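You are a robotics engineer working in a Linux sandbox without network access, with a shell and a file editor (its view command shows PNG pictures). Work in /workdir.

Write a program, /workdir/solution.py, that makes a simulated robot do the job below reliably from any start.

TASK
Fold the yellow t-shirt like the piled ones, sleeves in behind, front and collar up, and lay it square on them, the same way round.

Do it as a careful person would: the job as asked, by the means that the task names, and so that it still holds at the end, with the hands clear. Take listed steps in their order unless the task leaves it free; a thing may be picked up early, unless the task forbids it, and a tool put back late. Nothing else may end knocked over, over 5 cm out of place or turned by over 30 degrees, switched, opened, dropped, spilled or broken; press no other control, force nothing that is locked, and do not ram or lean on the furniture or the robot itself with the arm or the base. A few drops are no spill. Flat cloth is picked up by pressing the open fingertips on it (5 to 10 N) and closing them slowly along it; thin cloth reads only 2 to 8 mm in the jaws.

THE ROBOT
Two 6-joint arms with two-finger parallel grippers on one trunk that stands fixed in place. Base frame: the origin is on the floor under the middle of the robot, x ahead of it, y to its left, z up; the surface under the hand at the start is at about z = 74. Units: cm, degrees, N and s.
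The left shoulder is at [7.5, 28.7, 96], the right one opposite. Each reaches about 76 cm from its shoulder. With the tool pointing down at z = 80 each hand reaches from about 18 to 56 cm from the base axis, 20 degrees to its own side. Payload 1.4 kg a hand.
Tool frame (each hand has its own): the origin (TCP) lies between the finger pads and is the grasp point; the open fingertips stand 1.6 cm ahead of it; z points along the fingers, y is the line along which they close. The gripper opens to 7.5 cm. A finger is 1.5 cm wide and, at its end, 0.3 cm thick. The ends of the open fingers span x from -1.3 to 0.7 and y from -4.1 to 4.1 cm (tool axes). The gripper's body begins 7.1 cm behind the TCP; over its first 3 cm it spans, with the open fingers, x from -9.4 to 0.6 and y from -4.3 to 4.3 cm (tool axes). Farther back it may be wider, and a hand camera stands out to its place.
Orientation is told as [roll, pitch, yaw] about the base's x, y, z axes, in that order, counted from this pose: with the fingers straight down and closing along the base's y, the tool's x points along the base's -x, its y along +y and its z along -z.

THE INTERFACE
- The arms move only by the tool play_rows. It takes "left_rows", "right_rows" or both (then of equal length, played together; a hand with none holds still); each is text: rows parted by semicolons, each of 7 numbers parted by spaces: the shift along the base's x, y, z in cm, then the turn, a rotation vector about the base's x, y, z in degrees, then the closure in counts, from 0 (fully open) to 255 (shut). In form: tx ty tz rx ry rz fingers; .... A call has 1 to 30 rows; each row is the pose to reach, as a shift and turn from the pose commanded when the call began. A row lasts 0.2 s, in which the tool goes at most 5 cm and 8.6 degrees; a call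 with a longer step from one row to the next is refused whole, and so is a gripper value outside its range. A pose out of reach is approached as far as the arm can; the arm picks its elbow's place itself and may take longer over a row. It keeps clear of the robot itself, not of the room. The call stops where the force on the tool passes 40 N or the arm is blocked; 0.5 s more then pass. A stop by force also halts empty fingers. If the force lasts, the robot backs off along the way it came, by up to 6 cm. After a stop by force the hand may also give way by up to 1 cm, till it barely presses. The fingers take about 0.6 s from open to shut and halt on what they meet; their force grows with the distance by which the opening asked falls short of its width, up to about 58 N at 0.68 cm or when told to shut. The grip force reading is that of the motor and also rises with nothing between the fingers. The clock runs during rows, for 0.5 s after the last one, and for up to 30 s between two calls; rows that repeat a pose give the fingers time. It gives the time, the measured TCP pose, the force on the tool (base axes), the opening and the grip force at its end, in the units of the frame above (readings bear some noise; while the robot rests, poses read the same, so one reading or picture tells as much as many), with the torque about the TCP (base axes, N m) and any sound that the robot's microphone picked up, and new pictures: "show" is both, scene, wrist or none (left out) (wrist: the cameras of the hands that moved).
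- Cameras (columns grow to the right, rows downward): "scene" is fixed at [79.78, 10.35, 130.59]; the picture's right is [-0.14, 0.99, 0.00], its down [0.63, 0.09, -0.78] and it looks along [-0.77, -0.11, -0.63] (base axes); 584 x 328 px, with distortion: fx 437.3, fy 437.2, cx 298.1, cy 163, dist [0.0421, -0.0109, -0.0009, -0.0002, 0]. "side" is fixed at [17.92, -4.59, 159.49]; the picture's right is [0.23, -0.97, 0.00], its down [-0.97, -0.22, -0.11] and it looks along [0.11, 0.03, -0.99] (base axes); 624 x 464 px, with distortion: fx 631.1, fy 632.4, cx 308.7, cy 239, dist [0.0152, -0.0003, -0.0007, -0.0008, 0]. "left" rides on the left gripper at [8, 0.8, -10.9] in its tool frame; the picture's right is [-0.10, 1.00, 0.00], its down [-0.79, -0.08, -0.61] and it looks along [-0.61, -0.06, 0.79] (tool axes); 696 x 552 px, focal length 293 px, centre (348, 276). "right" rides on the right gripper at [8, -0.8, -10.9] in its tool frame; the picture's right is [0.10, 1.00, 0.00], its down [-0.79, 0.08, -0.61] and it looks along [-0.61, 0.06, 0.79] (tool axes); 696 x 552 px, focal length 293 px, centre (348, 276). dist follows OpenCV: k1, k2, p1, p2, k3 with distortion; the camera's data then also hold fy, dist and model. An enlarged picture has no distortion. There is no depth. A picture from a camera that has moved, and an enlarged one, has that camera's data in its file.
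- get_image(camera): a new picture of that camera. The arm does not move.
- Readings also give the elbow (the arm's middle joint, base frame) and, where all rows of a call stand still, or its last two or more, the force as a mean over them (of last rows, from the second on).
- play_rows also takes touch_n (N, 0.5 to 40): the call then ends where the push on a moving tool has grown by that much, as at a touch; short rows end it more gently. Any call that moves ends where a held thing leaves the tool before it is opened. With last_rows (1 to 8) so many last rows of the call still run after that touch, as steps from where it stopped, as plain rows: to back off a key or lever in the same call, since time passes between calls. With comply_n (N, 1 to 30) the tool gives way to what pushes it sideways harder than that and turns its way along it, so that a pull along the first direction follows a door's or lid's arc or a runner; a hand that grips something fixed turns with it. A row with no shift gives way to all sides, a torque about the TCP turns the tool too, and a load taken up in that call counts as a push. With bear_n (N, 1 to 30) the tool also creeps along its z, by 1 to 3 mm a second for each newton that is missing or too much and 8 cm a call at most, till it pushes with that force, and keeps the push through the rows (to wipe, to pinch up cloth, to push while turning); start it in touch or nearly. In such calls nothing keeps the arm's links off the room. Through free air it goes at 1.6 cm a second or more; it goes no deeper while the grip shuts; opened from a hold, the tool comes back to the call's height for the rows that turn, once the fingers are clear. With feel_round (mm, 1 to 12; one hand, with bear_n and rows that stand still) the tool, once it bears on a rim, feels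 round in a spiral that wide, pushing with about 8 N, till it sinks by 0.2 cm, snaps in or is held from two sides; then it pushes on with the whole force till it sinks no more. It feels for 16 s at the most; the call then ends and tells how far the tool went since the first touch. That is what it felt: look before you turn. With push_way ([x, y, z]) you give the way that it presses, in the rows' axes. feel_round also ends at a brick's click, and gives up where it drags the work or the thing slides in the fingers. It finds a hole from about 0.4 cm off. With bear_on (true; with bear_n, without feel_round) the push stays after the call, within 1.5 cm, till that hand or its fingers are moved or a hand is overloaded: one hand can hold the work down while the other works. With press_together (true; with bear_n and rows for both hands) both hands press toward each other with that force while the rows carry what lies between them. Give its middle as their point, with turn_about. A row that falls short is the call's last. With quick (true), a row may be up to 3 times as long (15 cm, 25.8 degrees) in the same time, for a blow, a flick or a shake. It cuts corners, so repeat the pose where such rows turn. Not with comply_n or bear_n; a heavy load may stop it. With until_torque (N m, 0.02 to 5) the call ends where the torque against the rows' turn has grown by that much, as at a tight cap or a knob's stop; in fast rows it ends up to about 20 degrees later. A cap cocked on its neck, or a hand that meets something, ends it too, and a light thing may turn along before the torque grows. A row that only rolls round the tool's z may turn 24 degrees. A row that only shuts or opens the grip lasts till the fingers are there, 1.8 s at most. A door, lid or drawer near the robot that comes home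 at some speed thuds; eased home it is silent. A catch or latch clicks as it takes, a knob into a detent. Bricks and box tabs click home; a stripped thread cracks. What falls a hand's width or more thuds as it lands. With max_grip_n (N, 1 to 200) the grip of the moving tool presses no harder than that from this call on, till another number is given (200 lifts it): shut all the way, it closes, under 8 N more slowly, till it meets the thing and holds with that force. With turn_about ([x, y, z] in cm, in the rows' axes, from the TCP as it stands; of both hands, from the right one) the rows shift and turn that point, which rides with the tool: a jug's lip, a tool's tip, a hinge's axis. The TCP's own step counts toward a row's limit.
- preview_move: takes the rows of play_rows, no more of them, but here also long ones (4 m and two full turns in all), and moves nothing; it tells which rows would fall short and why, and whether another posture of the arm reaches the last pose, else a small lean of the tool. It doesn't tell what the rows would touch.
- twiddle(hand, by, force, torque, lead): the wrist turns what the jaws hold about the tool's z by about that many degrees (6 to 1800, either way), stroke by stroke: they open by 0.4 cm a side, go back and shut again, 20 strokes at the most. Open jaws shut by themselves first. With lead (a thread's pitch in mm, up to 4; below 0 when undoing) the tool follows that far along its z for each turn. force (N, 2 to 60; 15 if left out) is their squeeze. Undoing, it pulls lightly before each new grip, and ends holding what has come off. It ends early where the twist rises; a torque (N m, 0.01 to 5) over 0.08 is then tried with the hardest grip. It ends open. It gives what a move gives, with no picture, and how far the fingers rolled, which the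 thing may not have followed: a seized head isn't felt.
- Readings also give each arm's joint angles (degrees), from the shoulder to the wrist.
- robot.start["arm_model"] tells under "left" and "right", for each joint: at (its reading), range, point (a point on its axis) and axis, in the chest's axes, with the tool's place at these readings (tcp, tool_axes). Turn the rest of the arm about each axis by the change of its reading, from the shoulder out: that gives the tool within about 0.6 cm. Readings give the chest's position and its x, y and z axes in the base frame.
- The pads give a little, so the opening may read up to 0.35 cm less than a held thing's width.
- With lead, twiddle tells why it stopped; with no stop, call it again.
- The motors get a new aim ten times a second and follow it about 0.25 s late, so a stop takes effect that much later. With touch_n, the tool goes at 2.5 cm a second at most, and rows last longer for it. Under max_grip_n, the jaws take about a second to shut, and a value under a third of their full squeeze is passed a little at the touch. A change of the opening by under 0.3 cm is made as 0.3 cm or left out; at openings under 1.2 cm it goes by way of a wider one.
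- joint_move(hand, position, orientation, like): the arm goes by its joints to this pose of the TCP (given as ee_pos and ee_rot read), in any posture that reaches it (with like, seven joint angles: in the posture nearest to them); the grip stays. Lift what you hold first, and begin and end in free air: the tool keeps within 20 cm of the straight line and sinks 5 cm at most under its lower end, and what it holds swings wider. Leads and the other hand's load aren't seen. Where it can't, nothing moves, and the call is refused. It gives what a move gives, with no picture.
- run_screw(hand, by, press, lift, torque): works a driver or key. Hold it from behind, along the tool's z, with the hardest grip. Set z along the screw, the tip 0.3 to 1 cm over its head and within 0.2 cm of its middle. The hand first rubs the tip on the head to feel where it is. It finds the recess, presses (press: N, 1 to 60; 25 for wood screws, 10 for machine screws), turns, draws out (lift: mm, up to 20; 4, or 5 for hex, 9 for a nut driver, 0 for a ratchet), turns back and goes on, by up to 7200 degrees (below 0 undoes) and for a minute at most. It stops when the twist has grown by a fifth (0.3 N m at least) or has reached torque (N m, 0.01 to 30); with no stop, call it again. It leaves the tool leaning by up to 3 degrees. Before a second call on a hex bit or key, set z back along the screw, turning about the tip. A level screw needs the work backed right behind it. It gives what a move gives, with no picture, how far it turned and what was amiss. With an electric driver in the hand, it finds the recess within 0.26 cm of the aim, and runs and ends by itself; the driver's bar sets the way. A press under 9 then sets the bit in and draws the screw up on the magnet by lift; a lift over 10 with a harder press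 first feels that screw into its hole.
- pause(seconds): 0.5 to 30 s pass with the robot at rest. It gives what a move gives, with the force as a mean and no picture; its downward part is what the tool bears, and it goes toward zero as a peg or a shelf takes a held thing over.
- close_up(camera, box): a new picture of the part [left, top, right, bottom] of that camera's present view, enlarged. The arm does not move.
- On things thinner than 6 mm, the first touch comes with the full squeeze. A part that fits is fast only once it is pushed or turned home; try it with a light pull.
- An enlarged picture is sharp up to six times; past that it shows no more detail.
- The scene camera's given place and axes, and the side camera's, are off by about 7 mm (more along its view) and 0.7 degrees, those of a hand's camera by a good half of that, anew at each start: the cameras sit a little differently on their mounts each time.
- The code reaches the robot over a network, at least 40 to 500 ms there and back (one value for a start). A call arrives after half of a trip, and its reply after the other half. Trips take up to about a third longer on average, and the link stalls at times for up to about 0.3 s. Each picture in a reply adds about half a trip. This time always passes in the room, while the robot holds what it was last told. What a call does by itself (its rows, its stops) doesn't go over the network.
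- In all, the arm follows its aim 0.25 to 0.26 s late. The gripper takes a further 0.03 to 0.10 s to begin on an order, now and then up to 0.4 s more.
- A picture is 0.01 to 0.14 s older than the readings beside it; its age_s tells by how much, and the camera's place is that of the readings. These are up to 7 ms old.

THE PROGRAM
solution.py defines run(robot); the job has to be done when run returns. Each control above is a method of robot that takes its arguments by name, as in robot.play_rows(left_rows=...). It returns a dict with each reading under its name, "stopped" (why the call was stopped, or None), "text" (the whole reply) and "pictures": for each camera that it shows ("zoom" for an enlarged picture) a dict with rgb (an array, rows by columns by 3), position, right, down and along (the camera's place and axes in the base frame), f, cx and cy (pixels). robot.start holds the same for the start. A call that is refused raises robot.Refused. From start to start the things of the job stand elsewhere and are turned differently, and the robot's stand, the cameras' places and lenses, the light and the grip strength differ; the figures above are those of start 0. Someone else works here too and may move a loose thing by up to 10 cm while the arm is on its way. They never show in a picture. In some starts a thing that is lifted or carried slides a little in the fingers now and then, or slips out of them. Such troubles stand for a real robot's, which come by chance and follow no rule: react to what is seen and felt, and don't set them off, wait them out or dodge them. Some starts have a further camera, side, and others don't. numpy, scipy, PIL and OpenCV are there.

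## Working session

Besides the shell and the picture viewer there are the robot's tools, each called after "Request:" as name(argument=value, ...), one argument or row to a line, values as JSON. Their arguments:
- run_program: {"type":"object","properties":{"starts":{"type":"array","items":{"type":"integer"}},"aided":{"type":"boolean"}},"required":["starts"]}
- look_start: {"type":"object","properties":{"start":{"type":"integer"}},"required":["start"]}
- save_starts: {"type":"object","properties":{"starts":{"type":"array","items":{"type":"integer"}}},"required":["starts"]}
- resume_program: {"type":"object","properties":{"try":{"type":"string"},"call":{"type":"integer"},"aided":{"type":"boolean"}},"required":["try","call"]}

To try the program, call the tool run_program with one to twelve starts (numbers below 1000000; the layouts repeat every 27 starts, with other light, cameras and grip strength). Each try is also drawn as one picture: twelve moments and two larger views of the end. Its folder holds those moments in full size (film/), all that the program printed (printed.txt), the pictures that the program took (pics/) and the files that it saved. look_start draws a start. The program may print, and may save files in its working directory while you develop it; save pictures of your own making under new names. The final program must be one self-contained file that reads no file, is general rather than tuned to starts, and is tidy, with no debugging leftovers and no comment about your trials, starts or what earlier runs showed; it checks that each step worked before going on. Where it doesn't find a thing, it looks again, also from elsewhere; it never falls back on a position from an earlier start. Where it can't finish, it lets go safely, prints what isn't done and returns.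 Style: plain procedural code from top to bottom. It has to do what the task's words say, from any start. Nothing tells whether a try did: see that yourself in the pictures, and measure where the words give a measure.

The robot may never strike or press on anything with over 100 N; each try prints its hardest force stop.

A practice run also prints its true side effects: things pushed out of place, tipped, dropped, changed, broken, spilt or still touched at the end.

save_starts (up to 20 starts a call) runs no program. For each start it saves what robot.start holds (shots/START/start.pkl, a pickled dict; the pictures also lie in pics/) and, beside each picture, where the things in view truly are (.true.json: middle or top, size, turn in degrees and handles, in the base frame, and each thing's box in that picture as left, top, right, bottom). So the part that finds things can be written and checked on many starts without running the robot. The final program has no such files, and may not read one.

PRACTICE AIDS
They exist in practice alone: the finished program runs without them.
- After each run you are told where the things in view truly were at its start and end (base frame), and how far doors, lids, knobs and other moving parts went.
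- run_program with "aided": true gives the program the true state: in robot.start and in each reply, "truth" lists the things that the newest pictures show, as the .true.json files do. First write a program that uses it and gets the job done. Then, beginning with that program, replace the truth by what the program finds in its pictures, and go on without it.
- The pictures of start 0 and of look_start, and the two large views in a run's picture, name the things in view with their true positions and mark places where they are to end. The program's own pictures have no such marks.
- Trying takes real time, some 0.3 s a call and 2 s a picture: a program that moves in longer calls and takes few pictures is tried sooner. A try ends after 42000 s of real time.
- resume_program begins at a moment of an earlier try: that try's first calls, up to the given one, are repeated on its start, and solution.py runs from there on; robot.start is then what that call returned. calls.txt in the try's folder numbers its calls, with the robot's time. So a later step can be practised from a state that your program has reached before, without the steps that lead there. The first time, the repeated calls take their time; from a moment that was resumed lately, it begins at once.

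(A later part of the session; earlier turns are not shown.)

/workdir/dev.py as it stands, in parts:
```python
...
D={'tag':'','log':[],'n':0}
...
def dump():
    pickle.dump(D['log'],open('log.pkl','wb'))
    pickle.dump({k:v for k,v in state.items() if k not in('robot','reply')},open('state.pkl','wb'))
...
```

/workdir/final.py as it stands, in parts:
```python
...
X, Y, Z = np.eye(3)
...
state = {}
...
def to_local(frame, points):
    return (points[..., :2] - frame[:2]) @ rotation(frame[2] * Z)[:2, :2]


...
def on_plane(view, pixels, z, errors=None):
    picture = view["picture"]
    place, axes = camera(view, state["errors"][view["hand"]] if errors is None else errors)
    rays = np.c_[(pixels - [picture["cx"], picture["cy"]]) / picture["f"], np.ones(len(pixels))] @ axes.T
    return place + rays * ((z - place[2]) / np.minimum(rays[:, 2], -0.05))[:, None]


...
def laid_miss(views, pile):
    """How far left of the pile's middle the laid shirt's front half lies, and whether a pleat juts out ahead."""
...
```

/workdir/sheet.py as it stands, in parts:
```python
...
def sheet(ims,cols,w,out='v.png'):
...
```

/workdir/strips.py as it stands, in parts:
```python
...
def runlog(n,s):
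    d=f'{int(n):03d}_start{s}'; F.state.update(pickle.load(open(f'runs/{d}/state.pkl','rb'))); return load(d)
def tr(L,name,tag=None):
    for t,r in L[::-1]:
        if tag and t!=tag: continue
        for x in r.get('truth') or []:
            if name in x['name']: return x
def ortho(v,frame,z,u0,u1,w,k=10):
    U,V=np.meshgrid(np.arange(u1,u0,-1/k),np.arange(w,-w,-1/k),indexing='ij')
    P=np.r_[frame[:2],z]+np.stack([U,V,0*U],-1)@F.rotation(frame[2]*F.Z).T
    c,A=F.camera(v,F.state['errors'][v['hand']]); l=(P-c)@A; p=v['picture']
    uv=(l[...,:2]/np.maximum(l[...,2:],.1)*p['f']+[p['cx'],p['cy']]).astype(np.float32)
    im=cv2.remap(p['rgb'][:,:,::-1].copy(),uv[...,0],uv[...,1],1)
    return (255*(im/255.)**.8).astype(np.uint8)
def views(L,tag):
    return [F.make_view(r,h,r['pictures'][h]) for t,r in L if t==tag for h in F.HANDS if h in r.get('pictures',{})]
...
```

```bash
cd /workdir && sed -n 740,1130p final.py
```

```text
    for force, enough in ((7.5, wanted), (8.7, 0.5 * wanted), (10, 0.12)):
        bear_down({hand: plan[hand] for hand in hands}, gap, force)
        if not press(hands, [0], force, max_grip_n=40):
            press(hands, [0], force)
        weak = [hand for hand in hands if thickness(hand) < enough]
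        if not weak:
            return
        move({hand: [shifted(aimed_pose(hand), 0.1 * Z, gap)] for hand in hands}, 0.1)
        move({hand: [shifted(posed(plan, gap)[hand], 2 * Z)] for hand in hands})
        plan.update({hand: (plan[hand][0] + 0.8 * unit(middle - plan[hand][0]), plan[hand][1]) for hand in weak})
    raise Trouble("the t-shirt couldn't be pinched, so it is not folded and not on the pile")


def hover(grips, gap):
    first, second = grips["order"]
    poses = posed(grips["pinch"], gap)
    must(travel({first: shifted(poses[first], 7 * Z), second: shifted(poses[second], [2, 20 * SIDE[second], 13])}),
         "the hands didn't get over the t-shirt")


def approach(frame, edges, plan, gap):
    """Brings the hands over the grips that a plan gives, anew if the shirt isn't where it was."""
    grips = plan(frame, edges)
    hover(grips, gap)
    if not still_there(frame, edges, grips["order"][0]):
        (frame, edges, _), = locate(frame, edges)
        grips = plan(frame, edges)
        hover(grips, gap)
    return frame, edges, grips


def both_hold():
    return min(map(thickness, HANDS)) > 0.08


def follow(route, speed):
    """Moves the hands that hold the shirt through pairs of poses; tells whether they arrived and still hold it."""
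    return move({hand: [poses[hand] for poses in route] for hand in HANDS}, speed) and both_hold()


def release(hands=HANDS):
    """Opens the fingers and draws them up off the cloth."""
    poses = {hand: aimed_pose(hand) for hand in hands}
    move({hand: [shifted(pose, 0.3 * Z, 2.5), shifted(pose, 1.5 * (Z - pose[1][:, 2]), 3.5)]
          for hand, pose in poses.items()}, 0.8)
    move({hand: [at_ease(hand, shifted(pose, [1, 4 * SIDE[hand], 11], 4))] for hand, pose in poses.items()})


def lay_back(grips):
    """Puts the shirt down where it was taken up."""
    move({hand: [shifted(pose, 1.5 * Z)] for hand, pose in posed(grips["pinch"], 0).items()}, 2)
    release()


# ---------------------------------------------------------------- the side folds

def grips_in_turn(tips, heading, side):
    """Postures for two pinches: by the hand of a side alone, then by the other, with the first one leant aside."""
    first, second = order = HANDS[::side]
    wishes = {first: (tips[first], np.array([heading, -15 * side, 0])), second: (tips[second], heading * X)}
    pair, strain = postures(wishes, {first: [0.15, 0.03, 0.04], second: [0.15, FIRM, 0.04]})
    alone, more = postures({first: (tips[first], pair[first][1] * [1, 0, 1])}, {first: [0.15, FIRM, 0.1]})
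    return {"order": order, "pinch": {**pair, **alone}, "aside": pair[first][1], "strain": np.hypot(strain, more)}


def side_grips(frame, side):
    """Grips at both ends of a side's fold line, by whichever hands reach them with more ease."""
    line = dict(zip(HANDS[::side], FOLD_LINE[side]))
    options = [{hand: to_base(frame, along, side * line[hand], CLOTH) for hand, along in zip(hands, SIDE_GRIPS)}
               for hands in (HANDS, HANDS[::-1])]
    return min((grips_in_turn(tips, frame[2], side) for tips in options), key=lambda grips: grips["strain"])


def stray(frame, side, hand, grip):
    """How far to the left of where the arm expects it the cloth round a grip lies, judged by the hand's camera."""
    view, = look([hand])
    edge = to_local(frame, on_plane(view, view["shirt"][1], CLOTH))
    edge = thinned(edge[(side * edge[:, 1] > -2) & (np.linalg.norm(edge - grip, axis=1) < 20)], 120)
    if len(edge) < 120:
        return 0.0
    fit = least_squares(lambda shift: np.r_[outside_by(edge - shift, state["outline"]), 0.5 * shift], np.zeros(2),
                        loss="soft_l1", f_scale=0.2)
    return np.clip(STRAY_GROWTH * (fit.x[1] - side * OUTLINE_SWELL), -1.8, 1.8)


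def pinch_side(grips, frame, side, hand):
    """Pinches one end of a fold line; at the shoulder, where the arm is stretched, after aiming anew."""
    tip, angles = grips["pinch"][hand]
    grip = to_local(frame, tip)
    if grip[0] > HALF_LINE:
        grips["pinch"][hand] = to_base(frame, grip[0], grip[1] + stray(frame, side, hand, grip), CLOTH), angles
    pinch(grips, [hand], SIDE_GAP, 0.2)


def pinch_in_turn(grips, frame, side):
    first, second = grips["order"]
    pinch_side(grips, frame, side, first)
    poses = posed(grips["pinch"], SIDE_GAP)
    aside = poses[first][0] + 0.8 * Z, tool_axes(*grips["aside"]), 0
    over = [at_ease(second, shifted(poses[second], [0, SIDE[second] * out, up])) for out, up in ((10, 9), (2, 6))]
    must(move({first: [aside, aside], second: over}), "the second hand didn't get over the t-shirt")
    settle(0.5)
    pinch_side(grips, frame, side, second)


def side_route(grips, outward, side, drag):
    """The way that lifts a side until its sleeve hangs, and lays the body down over it."""
    inward, height = FOLD_LIFT[side]
    end = drag - SIDE_GAP / 2
    route = []
    for out, up, roll in ((-1.5, 4, 12), (-inward, height, 8), ((end - 5 - inward) / 2, height / 2 + 2.1, 15),
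                          (end - 5, 4.2, 25), (end, 0.7, 25)):
        wishes = {hand: (tip + out * outward + up * Z, angles - [0, side * roll, 0])
                  for hand, (tip, angles) in grips["pinch"].items()}
        route.append(posed(postures(wishes, {hand: [0.15, 0.04, 0.1] for hand in HANDS})[0], 0))
    return route


def draw_shirt_near(frame, edges):
    """Draws the flat shirt toward the robot if its shoulders are at the end of the arms' reach; gives its frame."""
    for _ in range(2):
        beyond = to_base(frame, SIDE_GRIPS[1], 0)[0] - FARTHEST_GRIP
        if beyond > 0:
            shift = -(beyond + 5) * X
            draw({hand: to_base(frame, 3.5, SIDE[hand] * 11, CLOTH) for hand in HANDS}, shift)
            (frame, _, _), = locate(frame + shift, edges)
    return frame


def fold_side(frame, edges, side):
    """Folds one side with its sleeve under the body; gives the shirt's new frame and long edges."""
    for _ in range(3):
        frame, edges, grips = approach(frame, edges, lambda place, _: side_grips(place, side), SIDE_GAP)
        outward = rotation(frame[2] * Z) @ (side * Y)
        drag = np.clip(4 - side * to_base(frame, 20, 0)[1], *FOLD_DRAG[side])
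        pinch_in_turn(grips, frame, side)
        route = side_route(grips, outward, side, drag)
        if follow(route[:2], 3) and follow(route[2:], 2):
            release()
            frame = frame + np.r_[drag * outward[:2], 0]
        else:
            lay_back(grips)
        folded, unfolded = locate(frame, {**edges, side: min(FOLD_LINE[side])}, edges)
        if folded[2] < 2.2:
            return folded[:2]
        frame = min(folded, unfolded, key=lambda fit: fit[2])[0]
    raise Trouble("a sleeve wouldn't fold in, so the t-shirt is not folded and not on the pile")


# ---------------------------------------------------------------- sliding the pile

def left_reach(pile):
    """How far the left hand has to reach to lay the shirt on the pile."""
    return max(np.linalg.norm((to_base(pile, along, HALF_GRIP) - SHOULDER["left"])[:2])
               for along in (LAID_GRIP, LAID_GRIP + HANG))


def handy_place(pile):
    """The nearest frame, along an arc to the left, where both hands reach over the pile with ease."""
    for shift in range(3, 26):
        places = [np.r_[to_base(pile + [0, 0, turn / 2], 0, shift)[:2], pile[2] + turn] for turn in range(3 * shift)]
        place = next((place for place in places if left_reach(place) < EASY_REACH), None)
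        if place is not None:
            return place
    raise Trouble("the pile is out of reach, so the t-shirt is not on it")


def push_line(start, goal, side):
    """Ends of the straight push on one side of the pile that takes it from one frame to another."""
    def turn_error(ends):
        way, arm = (ends[1] - ends[0])[:2], start[:2] - ends[0][:2]
        lead = np.arctan2(way[0] * arm[1] - way[1] * arm[0], way @ arm)
        growth = np.exp(np.linalg.norm(way) * np.linalg.norm(arm) / (arm @ arm + PILE_RADIUS ** 2))
        return abs(np.degrees(2 * np.arctan(growth * np.tan(lead / 2)) - lead) - goal[2] + start[2])

    return min(([to_base(frame, along, side * PILE_SIDE, TABLE + 1.5) for frame in (start, goal)]
                for along in np.arange(-6, 6, 0.25)), key=turn_error)


def slide(start, goal, side):
    """Pushes the pile at its lowest shirt, with the shut fingers of the right hand."""
    def beside(frame, tip, back=0, up=0):
        angles = np.array([frame[2] - 15, -PUSH_ROLL, 0] if side > 0 else [frame[2] - 75, 0, 12])
        wish = tip + to_base([0, 0, frame[2]], 0, side * back, up), angles
        return posed(postures({"right": wish}, {"right": [0.05, 0.2, 0.1]})[0], 0.5)["right"]

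    first, last = push_line(start, goal, side)
    must(travel({"right": beside(start, first, 5, 10)}) and move({"right": [beside(start, first, 3)]}, 2.5),
         "the hand didn't get beside the pile")
    move({"right": [beside(start, first)] + 2 * [beside(goal, last)]}, 1.0)
    tip = aimed_pose("right")[0]
    move({"right": [beside(goal, tip, 3, 0.5), beside(goal, tip, 5, 10)]})


def note_slid(goal):
    """Finds the pile after it was moved toward a goal, and notes how far it went."""
    pile = find_pile(goal)
    state["slid"] += pile - state["pile"]
    state["pile"] = pile


def bring_near():
    """Slides the pile, if need be, until both hands reach over it."""
    for _ in range(3):
        if left_reach(state["pile"]) > FULL_REACH:
            goal = handy_place(state["pile"])
            slide(state["pile"], goal, -1)
            note_slid(goal)
    must(left_reach(state["pile"]) <= FULL_REACH, "the pile wouldn't slide within reach, so the t-shirt is not on it")


def lack_of_room(pile):
    """How much nearer the pile's fold lies to the robot's platform than the hands and their cameras need."""
    nearest = min(to_base(pile, LAID_GRIP, across)[0] for across in (-HALF_GRIP, HALF_GRIP))
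    return NEAREST_GRIP + np.interp(abs(pile[2]), (22, 32), (0, 3.3)) - nearest


def make_room():
    """Draws the pile out a little, if need be, until the hands fit between its fold and the robot's platform."""
    for _ in range(3):
        pile = state["pile"]
        shift = min(lack_of_room(pile), MOST_DRAWN - state["slid"][0]) * X
        if shift[0] > 0.9 or state["slid"][0] > MOST_DRAWN + 0.6:
            draw({"right": to_base(pile, 0, 0, PILE_TOP) + 3 * unit(shift)}, shift)
            note_slid(pile + shift)


def put_back():
    """Slides the pile back to where it stood."""
    pile, home = state["pile"], state["pile"] - state["slid"]
    for _ in range(3):
        aside = to_local(home, pile)[1]
        if np.hypot(aside, (pile - home)[2] / 8) > 2.2:
            park_left()
            slide(pile, home, np.sign(aside))
            pile = find_top(home)
    must(np.linalg.norm((pile - home)[:2]) < 4.8 and abs(pile - home)[2] < 25, "the pile isn't back in its place")


# ---------------------------------------------------------------- the half fold, onto the pile

def half_grips(frame, edges):
    """Grips side by side across the middle of the strip, with the hands leant apart."""
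    middle = (edges[1] - edges[-1]) / 2
    apart = np.clip(edges[1] - middle - HALF_MARGIN, HALF_GRIP - 1, HALF_GRIP)
    fold = np.r_[to_base(frame, HALF_LINE, middle)[:2], frame[2] + HALF_SKEW]
    wishes = {hand: (to_base(fold, 0, SIDE[hand] * apart, CLOTH + 0.6), np.array([fold[2] - 90, 0, pitch]))
              for hand, pitch in zip(HANDS, (-35, 20))}
    plan, _ = postures(wishes, {hand: [0.15, FIRM, 0.04] for hand in HANDS}, pile=state["pile"])
    return {"order": HANDS[::-1], "pinch": plan}


def fold_frame(tips):
    """The frame between two fingertip places, heading toward the collar."""
    x, y, _ = tips["left"] - tips["right"]
    return np.r_[(tips["left"] + tips["right"])[:2] / 2, np.degrees(np.arctan2(-x, y))]


def holding(grips, frame, z, roll=0.0, tuck=1.0):
    """Poses of the hands that hold the fold taut across a frame, turned inward to keep its edges from spreading."""
    tips = {hand: tip for hand, (tip, _) in grips["pinch"].items()}
    apart = np.linalg.norm(tips["left"] - tips["right"]) / 2 + STRETCH
    yaw = frame[2] - fold_frame(tips)[2]
    wishes = {hand: (to_base(frame, 0, SIDE[hand] * apart, z), angles + [yaw, roll, -SIDE[hand] * tuck * TUCK])
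              for hand, (_, angles) in grips["pinch"].items()}
    slack = rotation(frame[2] * Z)[:, :2] * HOLD_SLACK
    return posed(postures(wishes, {hand: [0.12, 0.07, 0.04 + 0.08 * tuck] for hand in HANDS}, slack)[0], 0)


def over_pile(pile, rest):
    """Frame and height of the fold while some length of the shirt is still to be laid on the pile."""
    return np.r_[to_base(pile, LAID_GRIP + rest, 0)[:2], pile[2]], PILE_TOP + 2.2 + 0.9 * rest


def lift_middle(frame, edges):
    """Takes up the strip by its middle so that it hangs in half; gives the grips."""
    for _ in range(3):
        frame, edges, grips = approach(frame, edges, half_grips, HALF_GAP)
        must(move({hand: [shifted(pose, 4 * Z)] for hand, pose in posed(grips["pinch"], HALF_GAP).items()}),
             "the hands didn't get over the t-shirt")
        settle(0.5)
        pinch(grips, HANDS, HALF_GAP, 0.42)
        fold = fold_frame({hand: tip for hand, (tip, _) in grips["pinch"].items()})
        if follow([holding(grips, fold, CLOTH + 5, tuck=0.3), holding(grips, fold, PILE_TOP + HANG + 1.5)], 2.5):
            return grips
        lay_back(grips)
        (frame, edges, miss), = locate(frame, edges)
        must(miss < 2.5, "the t-shirt slipped from the fingers and is not on the pile")
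    raise Trouble("the t-shirt kept slipping from the fingers and is not on the pile")


def carry(grips, pile):
    """Takes the hanging shirt to where it just clears the pile's front."""
    start = fold_frame({hand: aimed_pose(hand)[0] for hand in HANDS})
    goal, z = over_pile(pile, HANG + 1)
    must(follow([holding(grips, start + share * (goal - start), z) for share in (0.33, 0.67, 1)], 2.5),
         "the t-shirt didn't get to the pile")


def laid_miss(views, pile):
    """How far left of the pile's middle the laid shirt's front half lies, and whether a pleat juts out ahead."""
    if not shows(views, "shirt"):
        return 0.0, False
    along, across = to_local(pile, points_of(views, "shirt", PILE_TOP + 1.3)[1]).T
    borders = {side: across[(abs(along - 3.5) < 1.8) & (abs(across - side * PILE_SIDE) < 4)] for side in (-1, 1)}
    asides = [np.median(border) - side * PILE_SIDE for side, border in borders.items() if len(border) > 15]
    return np.mean(asides or [0.0]), (along > PILE[:, 0].max() + 1).sum() > 10


def lay(grips, aim, tuck):
    """Lays the hanging shirt down and back on a frame, without letting go; gives the way that the hands took."""
    route = [holding(grips, *over_pile(aim, rest), roll, tuck * share)
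             for rest, roll, share in ((12.5, 4, 1), (9, 8, 1), (5, 14, 0.6), (2.5, 20, 0.3), (0, 20, 0))]
    must(follow(route, 2) or max(reached_tip(hand)[2] for hand in HANDS) < PILE_TOP + 5.5,
         "the t-shirt wasn't laid down on the pile")
    return route


def stack(grips):
    """Carries the hanging shirt over the pile, checks the pile's place and lays the shirt on it, anew if it is off."""
    carry(grips, state["pile"])
    views = look(["right"])
    if shows(views, "pile"):
        seen, miss = fit_pile(views, [state["pile"][2]])
        if miss < PILE_MISS and np.linalg.norm((seen - state["pile"]) / [1, 1, 4]) > 1.5:
            state["pile"] = seen
            carry(grips, seen)
    aim = state["pile"]
    route = lay(grips, aim, 1)
    for tuck in (0.7, 0.5):
        aside, pleated = laid_miss(look(["right"]), state["pile"])
        if (abs(aside) < 0.8 and not pleated) or not both_hold():
            break
        aim = np.r_[to_base(aim, 0, -0.8 * aside)[:2], aim[2]]
        must(follow(route[-2::-1] + [holding(grips, *over_pile(aim, HANG + 1), tuck=tuck)], 2.5),
             "the t-shirt couldn't be lifted to lay it anew")
        settle()
        route = lay(grips, aim, tuck)
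    release()


def inspect(pile):
    """Measures the folded shirt against the pile and says so if it doesn't lie square on it."""
    park_left()
    views = pile_views(pile)
    must(shows(views, "shirt"), "the t-shirt is not on the pile")
    outline = to_local(pile, points_of(views, "shirt", PILE_TOP + 1)[1])
    low, high = np.percentile(outline, [1, 99], axis=0)
    off = abs(np.r_[low - PILE.min(0), high - PILE.max(0)]).max()
    print(f"The folded t-shirt measures {high[0] - low[0]:.1f} by {high[1] - low[1]:.1f} cm; "
          f"its edges are up to {off:.1f} cm off the pile's.")
    must(off <= 2.5, "the t-shirt doesn't lie square on the pile")


def let_go():
    """Lowers whatever is still held, opens the hands and lifts them clear."""
    poses = {hand: aimed_pose(hand) for hand in HANDS}
    drop = max(min(pose[0][2] for pose in poses.values()) - PILE_TOP - 3, 0)
    try:
        if min(state["gap"].values()) == 0:
            move({hand: [shifted(pose, -drop * Z)] for hand, pose in poses.items()}, 2)
        low = [hand for hand in HANDS if state["gap"][hand] == 0 or aimed_pose(hand)[0][2] < PILE_TOP + 6]
        if low:
            release(low)
    except state["robot"].Refused:
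        print("The hands couldn't be lifted clear.")


def fold_and_stack():
    frame, views = survey()
    edges = {-1: UNFOLDED, 1: UNFOLDED}
    frame = draw_shirt_near(frame, edges)
    for side in (-1, 1):
        frame, edges = fold_side(frame, edges, side)
    state["pile"] = find_pile(sight_pile([view for view in views if view["hand"] == "right"])[0])
    bring_near()
    make_room()
    stack(lift_middle(frame, edges))
    inspect(state["pile"])


def run(robot):
    state.update(robot=robot, reply=robot.start, errors={hand: np.zeros(18) for hand in HANDS},
                 aim={hand: read_pose(robot.start, hand) for hand in HANDS}, gap={hand: OPEN for hand in HANDS},
                 pile=np.zeros(3), slid=np.zeros(3))
    for step in (fold_and_stack, put_back):
        try:
            step()
        except (Trouble, robot.Refused) as trouble:
            print(f"Not done: {trouble}.")
            let_go()
```

```bash
cd /workdir && cat wrapper.py; cat strips.py; cat fk.sh; ls; ls runs 2>/dev/null | tail -40
```

```text
import sys; sys.path.insert(0,'/workdir')
from wrap import *
def main(robot):
    F.run(robot)
def run(robot): guarded(main,robot)
"""Mosaic of the two side views, fingers masked out."""
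import sys,re,pickle,cv2,numpy as np,sheet
import final as F
from dev import load
def runlog(n,s):
    d=f'{int(n):03d}_start{s}'; F.state.update(pickle.load(open(f'runs/{d}/state.pkl','rb'))); return load(d)
def tr(L,name,tag=None):
    for t,r in L[::-1]:
        if tag and t!=tag: continue
        for x in r.get('truth') or []:
            if name in x['name']: return x
def ortho(v,frame,z,u0,u1,w,k=10):
    U,V=np.meshgrid(np.arange(u1,u0,-1/k),np.arange(w,-w,-1/k),indexing='ij')
    P=np.r_[frame[:2],z]+np.stack([U,V,0*U],-1)@F.rotation(frame[2]*F.Z).T
    c,A=F.camera(v,F.state['errors'][v['hand']]); l=(P-c)@A; p=v['picture']
    uv=(l[...,:2]/np.maximum(l[...,2:],.1)*p['f']+[p['cx'],p['cy']]).astype(np.float32)
    im=cv2.remap(p['rgb'][:,:,::-1].copy(),uv[...,0],uv[...,1],1)
    return (255*(im/255.)**.8).astype(np.uint8)
def views(L,tag):
    return [F.make_view(r,h,r['pictures'][h]) for t,r in L if t==tag for h in F.HANDS if h in r.get('pictures',{})]
def merge(ims):
    s=[cv2.GaussianBlur(cv2.cvtColor(i,cv2.COLOR_BGR2HSV)[...,1:].astype(np.float32)@np.float32([1,1]),(0,0),1) for i in ims]
    return np.where((s[0]>s[1]-45)[...,None],ims[0],ims[1])
if __name__=='__main__':
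    ims=[]; tag=sys.argv[1]; cols=int(sys.argv[2])
    for a in sys.argv[3:]:
        n,runs=a.split(':')
        for s in runs.split(','):
            L=runlog(n,s); vs=views(L,tag)[-2:]
            if not vs: continue
            if tag in('after1','after2'):
                inner,edge=F.points_of(vs,'shirt',74.5); c=(edge[:,:2].min(0)+edge[:,:2].max(0))/2
                y=[x for x in L[0][1]['truth'] if 'yellow' in x['name']] if L[0][1].get('truth') else None
                h=float(re.findall(r'frame \[\s*\S+\s+\S+\s+(\S+?)\s*\]',open(f'runs/{int(n):03d}_start{s}/trace.txt').read())[0])
                ims.append((merge([ortho(v,np.r_[c,h],74.7,-24,24,13 if tag=='after2' else 19) for v in vs]),f'{n}:{s}'))
            else:
                B=tr(L,'blue',tag); 
                f=np.r_[B['centre'][:2],B['yaw']+90] if B else np.array(re.findall(r'pilefit \[(.*?)\]',open(f'runs/{int(n):03d}_start{s}/trace.txt').read())[-1].split(),float)
                for v in vs:
                    im=ortho(v,f,79.5,-15,15,15,12); cv2.rectangle(im,(180-108,180-119),(180+108,180+119),(0,255,0),1); ims.append((im,f'{n}:{s} {tag}'))
    sheet.sheet(ims,cols,1900//cols)
#!/bin/bash
# dry run on two cores
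sed 's#/tmp/fk#/tmp/fk2#g' fake.py > fake2.py
A=(); B=(); i=0; for n in "$@"; do if ((i++%2)); then B+=($n); else A+=($n); fi; done
python3 fake.py ${A[@]} > /tmp/a.txt 2>&1 & python3 fake2.py ${B[@]} > /tmp/b.txt 2>&1; wait
cp /tmp/fk2/trace?*.txt /tmp/fk/ 2>/dev/null; rm -f /tmp/fk2/trace?*.txt; cat /tmp/a.txt /tmp/b.txt | cut -c1-220
__pycache__
asg.py
b17.py
bmv.py
cal1.py
cal2.pkl
cal2.py
chk.py
chk2.py
chk3.py
clos.py
cmp.py
col.py
coll.py
coll2.py
coll3.py
core.py
dbg10.py
dbg11.py
dev.py
edg.pkl
edg.py
edg2.py
elb.py
ev.py
exp16.py
exp3.py
exp33.py
exp_full.py
fake.py
fake2.py
fin.py
fin2.py
final.py
final_v1.py
final_v10.py
final_v11.py
final_v2.py
final_v3.py
final_v4.py
final_v5.py
final_v6.py
final_v7.py
final_v8.py
final_v9.py
fk.sh
flaps.py
fs.py
gaps.py
hang.py
hg.py
hov.py
hov2.py
hov3.py
hovv.pkl
jfit.py
kin.py
l12.py
lay.py
layouts.pkl
lib.py
lm.py
m_right.png
m_scene.png
m_side.png
mont.py
off.py
ortho.py
oth.py
ov.py
pcl.py
perr.py
perr2.py
pics
pile.py
plat.py
plat2.py
pstat.py
pv.py
rate.py
raw.py
reach.py
reach2.py
reach3.py
rep.py
res.py
res2.py
res3.py
res4.py
res5.py
res6.py
runs
sheet.py
shots
skw.py
slv.py
solution.py
splay.py
st2.py
start0
steps.py
strips.py
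t3.py
t4.py
t5.py
tab.py
tcal.py
tips.py
tips2.py
tk.py
tk2.py
tmpl.py
tp.py
two.py
v.png
v2.png
vis.py
wid.py
wrap.py
wrapper.py
031_start1020
031_start1084
031_start1086
031_start1088
031_start1090
031_start1091
031_start1093
031_start1095
031_start1096
031_start1099
031_start1100
031_start1104
032_start1108
032_start1109
032_start1110
032_start1113
032_start1114
032_start1117
032_start1119
032_start1126
032_start1127
032_start1132
032_start1144
032_start1171
033_start1114
033_start1119
033_start1132
033_start1144
034_start1192
034_start1194
034_start1195
034_start1197
034_start1198
034_start1201
034_start1204
034_start1207
034_start1209
034_start1211
034_start1213
034_start1225
```

```bash
cd /workdir && cat wrap.py; cat lm.py; cat fin2.py; cat rep.py; cat pstat.py; cat elb.py; cat wid.py
```

```text
"""Logging hooks around final.py for practice runs."""
import final as F, numpy as np
from dev import *
N={'n':0}
def hook(name,before=None,after=None):
    f=getattr(F,name)
    def g(*a,**k):
        if before: before(*a,**k)
        r=f(*a,**k)
        if after: after(r,*a,**k)
        return r
    setattr(F,name,g)
def step(*a): N['n']+=1; N['f']=0
def fol(*a): N['f']+=1; tag(f"way{N['n']}_{N['f']}")
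def show(p): return ' '.join(f"{h[0]} {v[0]} {F.Rotation.from_matrix(v[1]@F.DOWN).as_euler('ZXY',degrees=True).round()}" for h,v in p.items())
hook('survey',lambda:(N.update(n=0),tag('survey')),lambda r:say('frame',r[0]))
hook('fold_side',step); hook('lift_middle',step)
hook('hover',lambda *a:tag(f"hover{N['n']}")); hook('pinch',lambda *a:tag(f"pinch{N['n']}"))
hook('pinch',None,lambda r,g,hs,*a:[say('held',h,F.thickness(h),F.state['reply'][h+'_grasp_force']) for h in hs])
hook('follow',fol,lambda r,*a:r or say('FOLLOW FAILED'))
hook('release',lambda *a:tag(f"open{N['n']}")); hook('lay_back',lambda *a:say('LAY BACK'))
hook('locate',lambda *a:tag(f"after{N['n']}"),lambda r,*a:say('located',r[0][0],[-round(float(r[0][1][-1]),2),round(float(r[0][1][1]),2)],round(r[0][2],2),*[f'other {x[2]:.1f}' for x in r[1:]]))
hook('still_there',None,lambda r,*a:r or say('MOVED?'))
hook('find_pile',lambda *a:tag('pile'))
hook('fit_pile',None,lambda r,*a:say('pilefit',r[0],round(r[1],2)))
hook('carry',None,lambda *a:tag('over3'))
hook('holding',None,lambda r,*a,**k:say('lay',show(r)))
hook('inspect',lambda *a:tag('after3'))
def tp(): 
    return [np.r_[truth(c)['centre'],truth(c)['yaw']+90] for c in('blue','red') if truth(c)]
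hook('slide',lambda a,b,s:(tag('slide%d'%s),say('slide',a,b,s,'true',*tp())))
hook('find_top',lambda *a:tag('end'),lambda r,*a:say('top',r,'true',*tp()))
hook('inspect',None,lambda *a:say('Y',{k:v for k,v in (truth('yellow') or {}).items() if k not in('box','name')}))
hook('draw',lambda t,s:(tag('draw'),say('draw',t,s,'true',*tp())))
hook('note_slid',None,lambda *a:say('slid',F.state['slid'],'true',*tp()))
for nm in('side_grips','half_grips'): hook(nm,None,lambda r,*a:say('grips',r['order'],{h:v[1].round() for h,v in r['pinch'].items()},r.get('aside'),r.get('strain')))
hook('laid_miss',None,lambda r,*a:say('laidmiss',round(r[0],2),r[1]))
hook('lay',None,lambda *a:tag('laid'))
hook('stray',lambda *a:tag(f"stray{N['n']}"),lambda r,f,s,h,g:say('stray',h,s,round(float(r*s),2)))
import sys,glob
from strips import *
np.set_printoptions(precision=1,suppress=True,linewidth=220,formatter={'float':lambda x:f'{x:5.1f}'})
def ext(vs,pile,z):
    I=F.to_local(pile,F.points_of(vs,'shirt',z)[0]); I=I[(abs(I)<16).all(1)]
    b=I[(I[:,0]>1)&(I[:,0]<7),1]; return np.r_[np.percentile(b,[99.5,.5]),np.percentile(I[:,0],99.9)]
for d in sorted(glob.glob(f'runs/{int(sys.argv[1]):03d}_start*')):
    n,s=re.findall(r'\d+',d); L=runlog(n,s); p=F.state['pile']; o=f'{s:>5}'
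    T=open(d+'/trace.txt').read(); e=[float(x) for x in re.findall(r'located \[.*?\] \[(.*?)\]',T)[-1].split(',')]
    for t in('laid1','laid2','after3'):
        vs=[v for v in views(L,t) if v['hand']=='right'][:2 if t=='after3' else 1]; x=ext(vs,p,79.3); o+=f' {t}{x} mid{(x[0]+x[1])/2:5.1f}'
    B=tr(L,'blue','after3'); f=np.r_[B['centre'][:2],B['yaw']+90]; Y=tr(L,'yellow','after3')
    C=F.to_local(f,np.array(Y['corners'])); C=C[np.argsort(C[:,0])]; fr=np.sort(C[2:,1])[::-1]; re_=np.sort(C[:2,1])[::-1]
    print(o,f'strip {e[1]-e[0]:.1f} true front{fr} mid {fr.mean():4.1f} rear{re_} along{C[:,0]}')
"""Unaided runs: strip before the half fold, hanging view and the laid packet."""
import sys,sheet
from rep import *
from strips import ortho
def parts(run):
    calib(run); fs=files(run); V=[view(f) for f in fs[8:] if 'right' in os.path.basename(f)]
    i=max(k for k,v in enumerate(V) if len(v['pile'][0])>1500 and len(v['shirt'][0])>300 and np.median(v['shirt'][0][:,1])<330 and abs(np.median(v['shirt'][0][:,0])-300)<90 and v['position'][2]>92 and v['axes'][2,2]>-.85)
    piles=[v for v in V[:i-1]][-2:]
    pile=F.fit_pile(piles[-1:],range(-45,46,45))[0]
    return V[i-1],V[i],V[i+1:i+3],pile
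if __name__=='__main__':
    ims=[];hs=[]
    runs=[os.path.basename(d) for a in sys.argv[1:] for d in sorted(glob.glob(f'runs/{int(a.split(":")[0]):03d}_start*')) if ':' not in a or d.split('start')[1] in a.split(':')[1].split(',')]
    for run in runs:
        try: s,h,e,pile=parts(run)
        except Exception as x: print(run,x); continue
        o=[ortho(v,pile,79.3,-14,14,14,12) for v in e]; k=int(np.argmin([abs(F.to_local(pile,v['picture']['position'])[1]) for v in e]))
        im=np.where((o[k].sum(2)==0)[...,None],o[1-k],o[k]); cv2.rectangle(im,(168-108,168-119+5),(168+108,168+119+5),(0,255,0),1)
        ims.append((im,run)); hs.append((h['picture']['rgb'][:400,100:500,::-1].copy(),run))
    sheet.sheet(ims,4,400); sheet.sheet(hs,4,400,'v2.png')
"""Rebuilds the views of an unaided run from its saved pictures."""
import json,glob,pickle,os,numpy as np,cv2,final as F
np.set_printoptions(precision=2,suppress=True,linewidth=200)
S=pickle.load(open('/workdir/shots/0/start.pkl','rb'))
MOUNT={}
for h in F.HANDS:
    p,A=F.read_pose(S,h); c=S['pictures'][h]
    MOUNT[h]=A.T@(c['position']-p),A.T@np.c_[c['right'],c['down'],c['along']]
def view(f):
    h='left' if 'left' in os.path.basename(f) else 'right'
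    c={k:np.array(v) if isinstance(v,list) else v for k,v in json.load(open(f[:-4]+'.json')).items()}
    c['rgb']=cv2.imread(f)[...,::-1]
    A=F.Rotation.from_matrix(np.c_[c['right'],c['down'],c['along']]@MOUNT[h][1].T).as_matrix(); p=c['position']-A@MOUNT[h][0]
    r={h+'_ee_pos':p,h+'_ee_rot':F.Rotation.from_matrix(A@F.DOWN).as_euler('xyz',degrees=True)}
    v=F.make_view(r,h,c); v['n']=int(os.path.basename(f)[:3]); return v
def files(run): return [f for f in sorted(glob.glob(f'/workdir/runs/{run}/pics/*_left.png')+glob.glob(f'/workdir/runs/{run}/pics/*_right.png')) if '/000_' not in f]
def calib(run):
    fn=f'/workdir/runs/{run}/cal.pkl'
    if not os.path.exists(fn):
        F.state['errors']={h:np.zeros(18) for h in F.HANDS}
        V=[view(f) for f in files(run)[:8]]
        fr=F.calibrate(V,F.fit_outline(F.SHIRT,*F.points_of(V,'shirt',F.CLOTH),range(0,360,45))[0])
        pickle.dump((fr,F.state['errors'],F.state.get('outline')),open(fn,'wb'))
    fr,F.state['errors'],F.state['outline']=pickle.load(open(fn,'rb')); return fr
def pic(run,n,h='right'): return view(f'/workdir/runs/{run}/pics/{n:03d}_{h}.png')
def marked(v,thing):
    im=v['picture']['rgb'][...,::-1].copy()
    for p in v[thing][0].astype(int): im[p[1],p[0]]=(0,255,0)
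    for p in v[thing][1].astype(int): cv2.circle(im,tuple(map(int,p)),1,(255,0,255),-1)
    return im
import glob,sys,re,os,numpy as np,pickle
import final as F, rep
from strips import runlog,views,tr
np.set_printoptions(precision=2,suppress=True,linewidth=200)
def stat(name,V,true=None):
    if not F.shows(V,'pile'): print(name,'not shown'); return
    P=F.points_of(V,'pile',F.PILE_RIM); best,m=F.fit_outline(F.PILE,*P,range(0,360,45))
    oth=[F.fit_outline(F.PILE,*P,[best[2]+a]) for a in (90,180,270)]
    print(name,best,f'{m:.2f}',np.array([o[1] for o in oth if abs((o[0][2]-best[2]+180)%360-180)>30]),'' if true is None else best-true,len(P[1]))
for d in sorted(glob.glob(f'runs/{sys.argv[1]}_start*')):
    n,s=re.findall(r'\d+',d)
    if os.path.exists(d+'/log.pkl'):
        L=runlog(n,s); B=tr(L,'blue','survey') or tr(L,'blue'); stat(d,views(L,'pile')[:2],np.r_[B['centre'][:2],B['yaw']+90])
    else:
        r=os.path.basename(d); rep.calib(r); fs=rep.files(r); k=max(i for i,f in enumerate(fs[:16]) if 'left' in os.path.basename(f))
        stat(d,[rep.view(f) for f in fs[k+2:k+4]])
import pickle,glob,sys,re
for f in sorted(glob.glob('runs/0[123]*/log.pkl')):
    run=f.split('/')[1]
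    if int(run[:3])<int(sys.argv[1]): continue
    L=pickle.load(open(f,'rb'))
    out=[]
    seen={}
    for i,(t,r) in enumerate(L):
        for h in ('left','right'):
            j=r.get(h+'_joint angles')
            if j and j[3]<36:
                k=(t,h[0]); seen[k]=min(seen.get(k,99),j[3])
        if r.get('stopped') and 'force' in r['stopped']: out.append('STOP@'+t)
    if seen or out: print(run,int(run.split('start')[1])%27,' '.join(f'{a}:{b}{v:.0f}' for (a,b),v in seen.items()),*out)
import sys,re,glob
from strips import *
np.set_printoptions(precision=1,suppress=True,linewidth=220,formatter={'float':lambda x:f'{x:5.1f}'})
def prof(vs,f,z,us):
    out=[]
    E=[(F.to_local(f,F.on_plane(v,v['shirt'][1],z)),F.to_local(f,v['picture']['position'])[1]) for v in vs]
    for sg in(1,-1):
        row=[]
        for u in us:
            c=[(-sg*cam,np.percentile(sg*e[m,1],70)) for e,cam in E for m in [(abs(e[:,0]-u)<1.3)&(sg*e[:,1]>3)] if m.sum()>3]
            row.append(min(c)[1] if c else np.nan)
        out.append(row)
    return np.array(out)
def ang(r,h): return F.Rotation.from_matrix(F.tip_pose(h,*F.read_pose(r,h))[1]@F.DOWN).as_euler('ZXY',degrees=True)
for a in sys.argv[1:]:
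    n,_,ss=a.partition(':')
    for s in (ss.split(',') if ss else [d.split('start')[1] for d in sorted(glob.glob(f'runs/{int(n):03d}_start*'))]):
        L=runlog(n,s); T=open(f'runs/{int(n):03d}_start{s}/trace.txt').read(); B=tr(L,'blue','after3')
        if not B: continue
        f2=np.array(re.findall(r'located \[(.*?)\]',T)[-1].split(),float); f=np.r_[B['centre'][:2],B['yaw']+90]
        a=prof(views(L,'after2')[-2:],f2,74.6,(2.5,19,33.5)); b=prof(views(L,'after3')[-2:],f,79.3,(-6.5,-3,1,5.5))
        P=[r for t,r in L if t=='pinch3'][-1]; g=[F.to_local(f2,F.tip_pose(h,*F.read_pose(P,h))[0])[1] for h in F.HANDS]
        print(f'{n}:{s:>3}',*re.findall(r'variant (.*)',T),'strip',a.sum(0),'margin',np.array([a[0,1]-g[0],a[1,1]+g[1]]),'final L',b[0],'R',b[1],'W',b.sum(0),'th',P['left_finger_gap'],P['right_finger_gap'])
```

```bash
cd /workdir && cat runs/034_start1198/trace.txt | tail -30 | cut -c1-260; echo; cat runs/034_start1209/trace.txt | tail -40 | cut -c1-260
```

```text
#46 [open1] play_rows n=4 t=79.9 real=897
    l tip=[26.9  -9.67 85.42] rot=[-8.2  2.6 -1.1] F=[3.5, -6.1, 0.2] gap=4.1 g=0.0
    r tip=[ 57.99 -16.91  85.27] rot=[ 33.9 -15.8  -8.5] F=[-1.1, 0.6, -2.7] gap=3.95 g=0.2
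#47 [after1] play_rows n=14 t=83.5 real=904
    l tip=[42.64  9.14 93.85] rot=[  6.2  -5.7 -77.5] F=[4.9, -4.7, 2.1] gap=7.5 g=0.0
    r tip=[ 42.73 -22.56  93.52] rot=[-0.8 -1.4 77.5] F=[3.9, 0.3, 1.6] gap=7.35 g=0.0
#48 [after1] pause n=0 t=85.7 real=907
    l tip=[42.67  9.16 93.86] rot=[  6.3  -5.6 -78.1] F=[4.93, -3.65, 1.24] gap=7.5 g=0.1
    r tip=[ 42.76 -22.61  93.54] rot=[-0.9 -1.1 77.9] F=[3.42, 0.8, 0.21] gap=7.35 g=0.2
located [23.14 -7.47  1.18] [-7.07, 30.0] 0.47 other 6.5
grips ('left', 'right') {'left': array([  1.,  -0., -19.]), 'right': array([1., 0., 9.])} [  1.36 -30.35  -4.77] 1.5915580861129777
#51 [hover2] play_rows n=13 t=90.4 real=918
    l tip=[55.01  3.2  81.22] rot=[ -3.1 -26.1  -0.9] F=[-7.8, 3.7, -0.9] gap=4.1 g=0.0
    r tip=[ 27.55 -18.45  87.01] rot=[-0.3  9.6  3.9] F=[4.0, 1.5, -0.5] gap=3.95 g=0.0
#52 [hover2] pause n=0 t=92.5 real=921
    l tip=[55.12  3.18 81.26] rot=[ -3.1 -26.3  -0.4] F=[-1.15, 0.7, 0.46] gap=4.1 g=0.0
    r tip=[ 27.58 -18.4   86.98] rot=[-0.3  9.5  3.7] F=[3.27, 0.83, -0.31] gap=3.95 g=0.1
#54 [stray2] pause n=0 t=95.1 real=926
    l tip=[55.11  3.19 81.24] rot=[ -3.1 -26.3  -0.4] F=[-0.76, 0.44, 0.67] gap=4.1 g=0.0
    r tip=[ 27.57 -18.4   86.98] rot=[-0.3  9.5  3.7] F=[2.9, 0.48, -0.44] gap=3.95 g=0.0
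stray left 1 -1.05
#56 [pinch2] play_rows n=5 t=99.0 real=964 STOP=stopped in row 5 (left hand): the force on the tool passed its limit at 50 N (the readings are from after the stop); the commanded pose is now the mea
    l tip=[58.44  0.62 77.5 ] rot=[ -5.8 -30.4   0.9] F=[-4.0, 2.9, -3.0] gap=4.08 g=0.0
#57 [pinch2] pause n=0 t=100.2 real=966
    l tip=[58.73  0.42 78.15] rot=[ -6.8 -31.8   1.5] F=[6.63, -3.96, -0.59] gap=4.08 g=0.1
    r tip=[ 27.57 -18.43  86.98] rot=[-0.3  9.6  3.7] F=[0.46, -0.15, -0.34] gap=3.95 g=0.1
#58 [open2] play_rows n=6 t=102.0 real=969
    l tip=[58.65  0.13 81.63] rot=[ -7.6 -32.8   1.6] F=[-6.1, 4.3, -0.8] gap=3.5 g=0.1
#59 [open2] play_rows n=5 t=103.7 real=971
    l tip=[57.92  5.36 89.56] rot=[ -7.2 -33.4   2.6] F=[6.1, -3.4, 0.6] gap=3.9 g=0.1

    r tip=[ 44.2  -15.6   85.21] rot=[-23.6  -7.9   1.7] F=[0.3, -1.1, -0.3] gap=0.73 g=0.0
#117 [slide1] play_rows n=6 t=202.1 real=2411
    r tip=[ 43.98 -17.99  75.46] rot=[-25.3  -3.5  -7.8] F=[-4.8, -2.6, 0.7] gap=0.44 g=0.0
#118 [slide1] play_rows n=22 t=207.2 real=2518
    r tip=[ 48.62 -36.59  75.34] rot=[-22.9  -7.5 -43.5] F=[-6.9, 0.7, 1.5] gap=0.44 g=0.0
#119 [slide1] play_rows n=5 t=209.1 real=2563
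    r tip=[ 51.45 -32.49  84.8 ] rot=[-22.9 -14.2 -24.9] F=[7.6, 1.4, 0.0] gap=0.44 g=0.0
#120 [end] play_rows n=9 t=211.5 real=2568
    r tip=[ 36.9  -40.15  98.93] rot=[  8.4 -10.8 -68.1] F=[4.0, -1.4, 1.9] gap=7.5 g=0.1
#121 [end] pause n=0 t=213.5 real=2572
    l tip=[34.06 17.96 96.12] rot=[  0.7  -4.2 -60.8] F=[0.33, -0.04, -0.22] gap=7.5 g=0.0
    r tip=[ 36.89 -40.03  98.96] rot=[  8.6 -10.5 -68. ] F=[3.29, -1.15, 1.24] gap=7.5 g=0.1
#123 [end] play_rows n=14 t=217.0 real=2580
    r tip=[ 35.89 -41.34  98.91] rot=[-8.6 -9.8 15.8] F=[4.0, -1.0, 1.9] gap=7.5 g=0.0
#124 [end] pause n=0 t=219.1 real=2584
    l tip=[34.07 17.97 96.13] rot=[  0.7  -4.2 -60.8] F=[0.38, -0.36, -0.01] gap=7.5 g=0.0
    r tip=[ 35.93 -41.39  98.92] rot=[-8.7 -9.8 16.5] F=[3.51, -1.17, 1.7] gap=7.5 g=0.0
top [ 42.05 -40.25 -46.73] true [ 40.2 -42.3  77.  -47. ] [ 40.  -41.9  75.  -47. ]
#126 [end] play_rows n=2 t=220.3 real=2587
    l tip=[34.07 17.97 96.13] rot=[  0.7  -4.2 -60.8] F=[0.43, -0.4, -0.01] gap=7.5 g=0.1
slide [ 42.05 -40.25 -46.73] [ 41.04 -42.63 -36.03] 1.0 true [ 40.2 -42.3  77.  -47. ] [ 40.  -41.9  75.  -47. ]
#127 [slide1] play_rows n=9 t=222.7 real=2592
    r tip=[ 48.91 -26.    85.39] rot=[-20.  -15.6 -28.9] F=[-4.5, -1.9, -0.2] gap=0.59 g=0.1
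#128 [slide1] play_rows n=6 t=224.5 real=2596
    r tip=[ 46.69 -27.78  75.38] rot=[-21.4  -7.7 -51.7] F=[-6.7, -1.2, 1.8] gap=0.59 g=0.1
#129 [slide1] play_rows n=9 t=226.9 real=2640
    r tip=[ 41.47 -31.29  75.01] rot=[-23.7  -2.5 -52. ] F=[4.5, 2.3, -1.2] gap=0.59 g=0.1
#130 [slide1] play_rows n=6 t=228.7 real=2677
    r tip=[ 44.78 -27.49  84.85] rot=[-21.3 -10.7 -33.8] F=[5.4, 0.8, 0.6] gap=0.59 g=0.0
#131 [end] play_rows n=8 t=230.9 real=2681
    r tip=[ 36.97 -40.11  98.97] rot=[  8.5 -10.6 -69.2] F=[2.1, -0.5, 0.4] gap=7.5 g=0.1
#132 [end] pause n=0 t=232.9 real=2684
    l tip=[34.06 17.99 96.16] rot=[  0.7  -4.2 -60.9] F=[0.23, -0.11, -0.19] gap=7.5 g=0.0
    r tip=[ 36.94 -40.    99.05] rot=[  8.6 -10.3 -69.1] F=[2.13, -0.46, 0.07] gap=7.5 g=0.0
#134 [end] play_rows n=14 t=236.5 real=2692
    r tip=[ 35.78 -41.27  98.98] rot=[-8.6 -9.9 15.7] F=[3.1, -1.4, 1.2] gap=7.5 g=0.1
#135 [end] pause n=0 t=238.5 real=2696
    l tip=[34.06 18.   96.16] rot=[  0.8  -4.2 -60.9] F=[0.3, -0.25, -0.14] gap=7.5 g=0.1
    r tip=[ 35.78 -41.28  98.98] rot=[-8.8 -9.9 16.3] F=[1.5, -0.72, 0.48] gap=7.5 g=0.2
top [ 40.8  -41.34 -41.29] true [ 39.4 -43.5  77.  -42. ] [ 39.7 -42.5  75.  -45. ]
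```

```bash
cd /workdir && cp final.py final_v12.py && python3 elb.py 31 | cut -c1-200
```

```text
031_start1020 21 pinch1:l35 way1_2:l35 hover2:l34 pinch2:l36
031_start1084 4 hover2:l33 pinch2:l36
031_start1086 6 hover1:r30 hover2:l31
031_start1088 8 hover1:r32 hover2:l34
031_start1090 10 hover1:r31 hover2:l31 pinch2:l34 STOP@hover2 STOP@pinch2
031_start1091 11 hover1:r33 hover2:l30 pinch2:l34
031_start1093 13 hover1:r31 pinch1:r35 hover2:l31
031_start1095 15 open2:r30 slide-1:r35
031_start1096 16 open1:l34 hover2:l31 pinch2:l36
031_start1099 19 open1:l34 hover2:l32
031_start1100 20 open1:l31 hover2:l32 pinch2:l35 way2_1:l34
031_start1104 24 hover1:r32 hover2:l31 pinch2:l35 way3_3:l36 laid:l36
032_start1117 10 pinch1:r35
032_start1119 12 pinch1:r35
032_start1126 19 pinch2:l35
032_start1132 25 pinch2:l35
033_start1144 10 pinch2:l35
034_start1192 4 pinch1:l34 way1_2:l33 way2_1:l35
034_start1195 7 pinch2:l36
034_start1198 10 pinch1:r36 pinch2:l34 open2:l36 STOP@pinch2
034_start1204 16 way1_2:l36
034_start1209 21 pinch1:l29 pinch2:l35
034_start1211 23 pinch1:l32 way1_2:l35 way2_1:l36
034_start1213 25 pinch2:l35
034_start1225 10 pinch1:r36 pinch2:l30
```

```bash
cd /workdir && cat > lm2.py <<'E'
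import sys,glob,sheet
from strips import *
np.set_printoptions(precision=1,suppress=True,linewidth=220,formatter={'float':lambda x:f'{x:5.1f}'})
ims=[];D=[]
for a in sys.argv[1:]:
  for d in sorted(glob.glob(f'runs/{int(a):03d}_start*')):
    n,s=re.findall(r'\d+',d); L=runlog(n,s); p=F.state['pile']
    vs=views(L,'laid')
    if not vs: continue
    B=tr(L,'blue','after3'); Y=tr(L,'yellow','after3')
    if not B: continue
    f=np.r_[B['centre'][:2],B['yaw']+90]
    C=F.to_local(f,np.array(Y['corners'])); C=C[np.argsort(C[:,0])]; fr=np.sort(C[2:,1])[::-1]
    av=views(L,'after3')[:2]
    D.append(dict(run=f'{n}:{s}',vs=vs,pile=p,true=f,front=fr,errors=F.state['errors'],av=av))
    for i,v in enumerate(vs):
        im=ortho(v,p,79.3,-14,14,16,8)
        e=F.to_local(p,F.on_plane(v,v['shirt'][1],79.3))
        for u,w in e: cv2.circle(im,(int((16-w)*8),int((14-u)*8)),1,(255,0,255),-1)
        cv2.rectangle(im,(128-72,112-79),(128+72,112+79),(0,255,0),1)
        ims.append((im,f'{n}:{s} {i} {F.laid_miss([v],p)[0]:.1f} t{fr.mean():.1f}'))
pickle.dump(D,open('/tmp/laid.pkl','wb'))
sheet.sheet(ims,7,270)
E
python3 lm2.py 31 32 34
```

```text
(no output)
```

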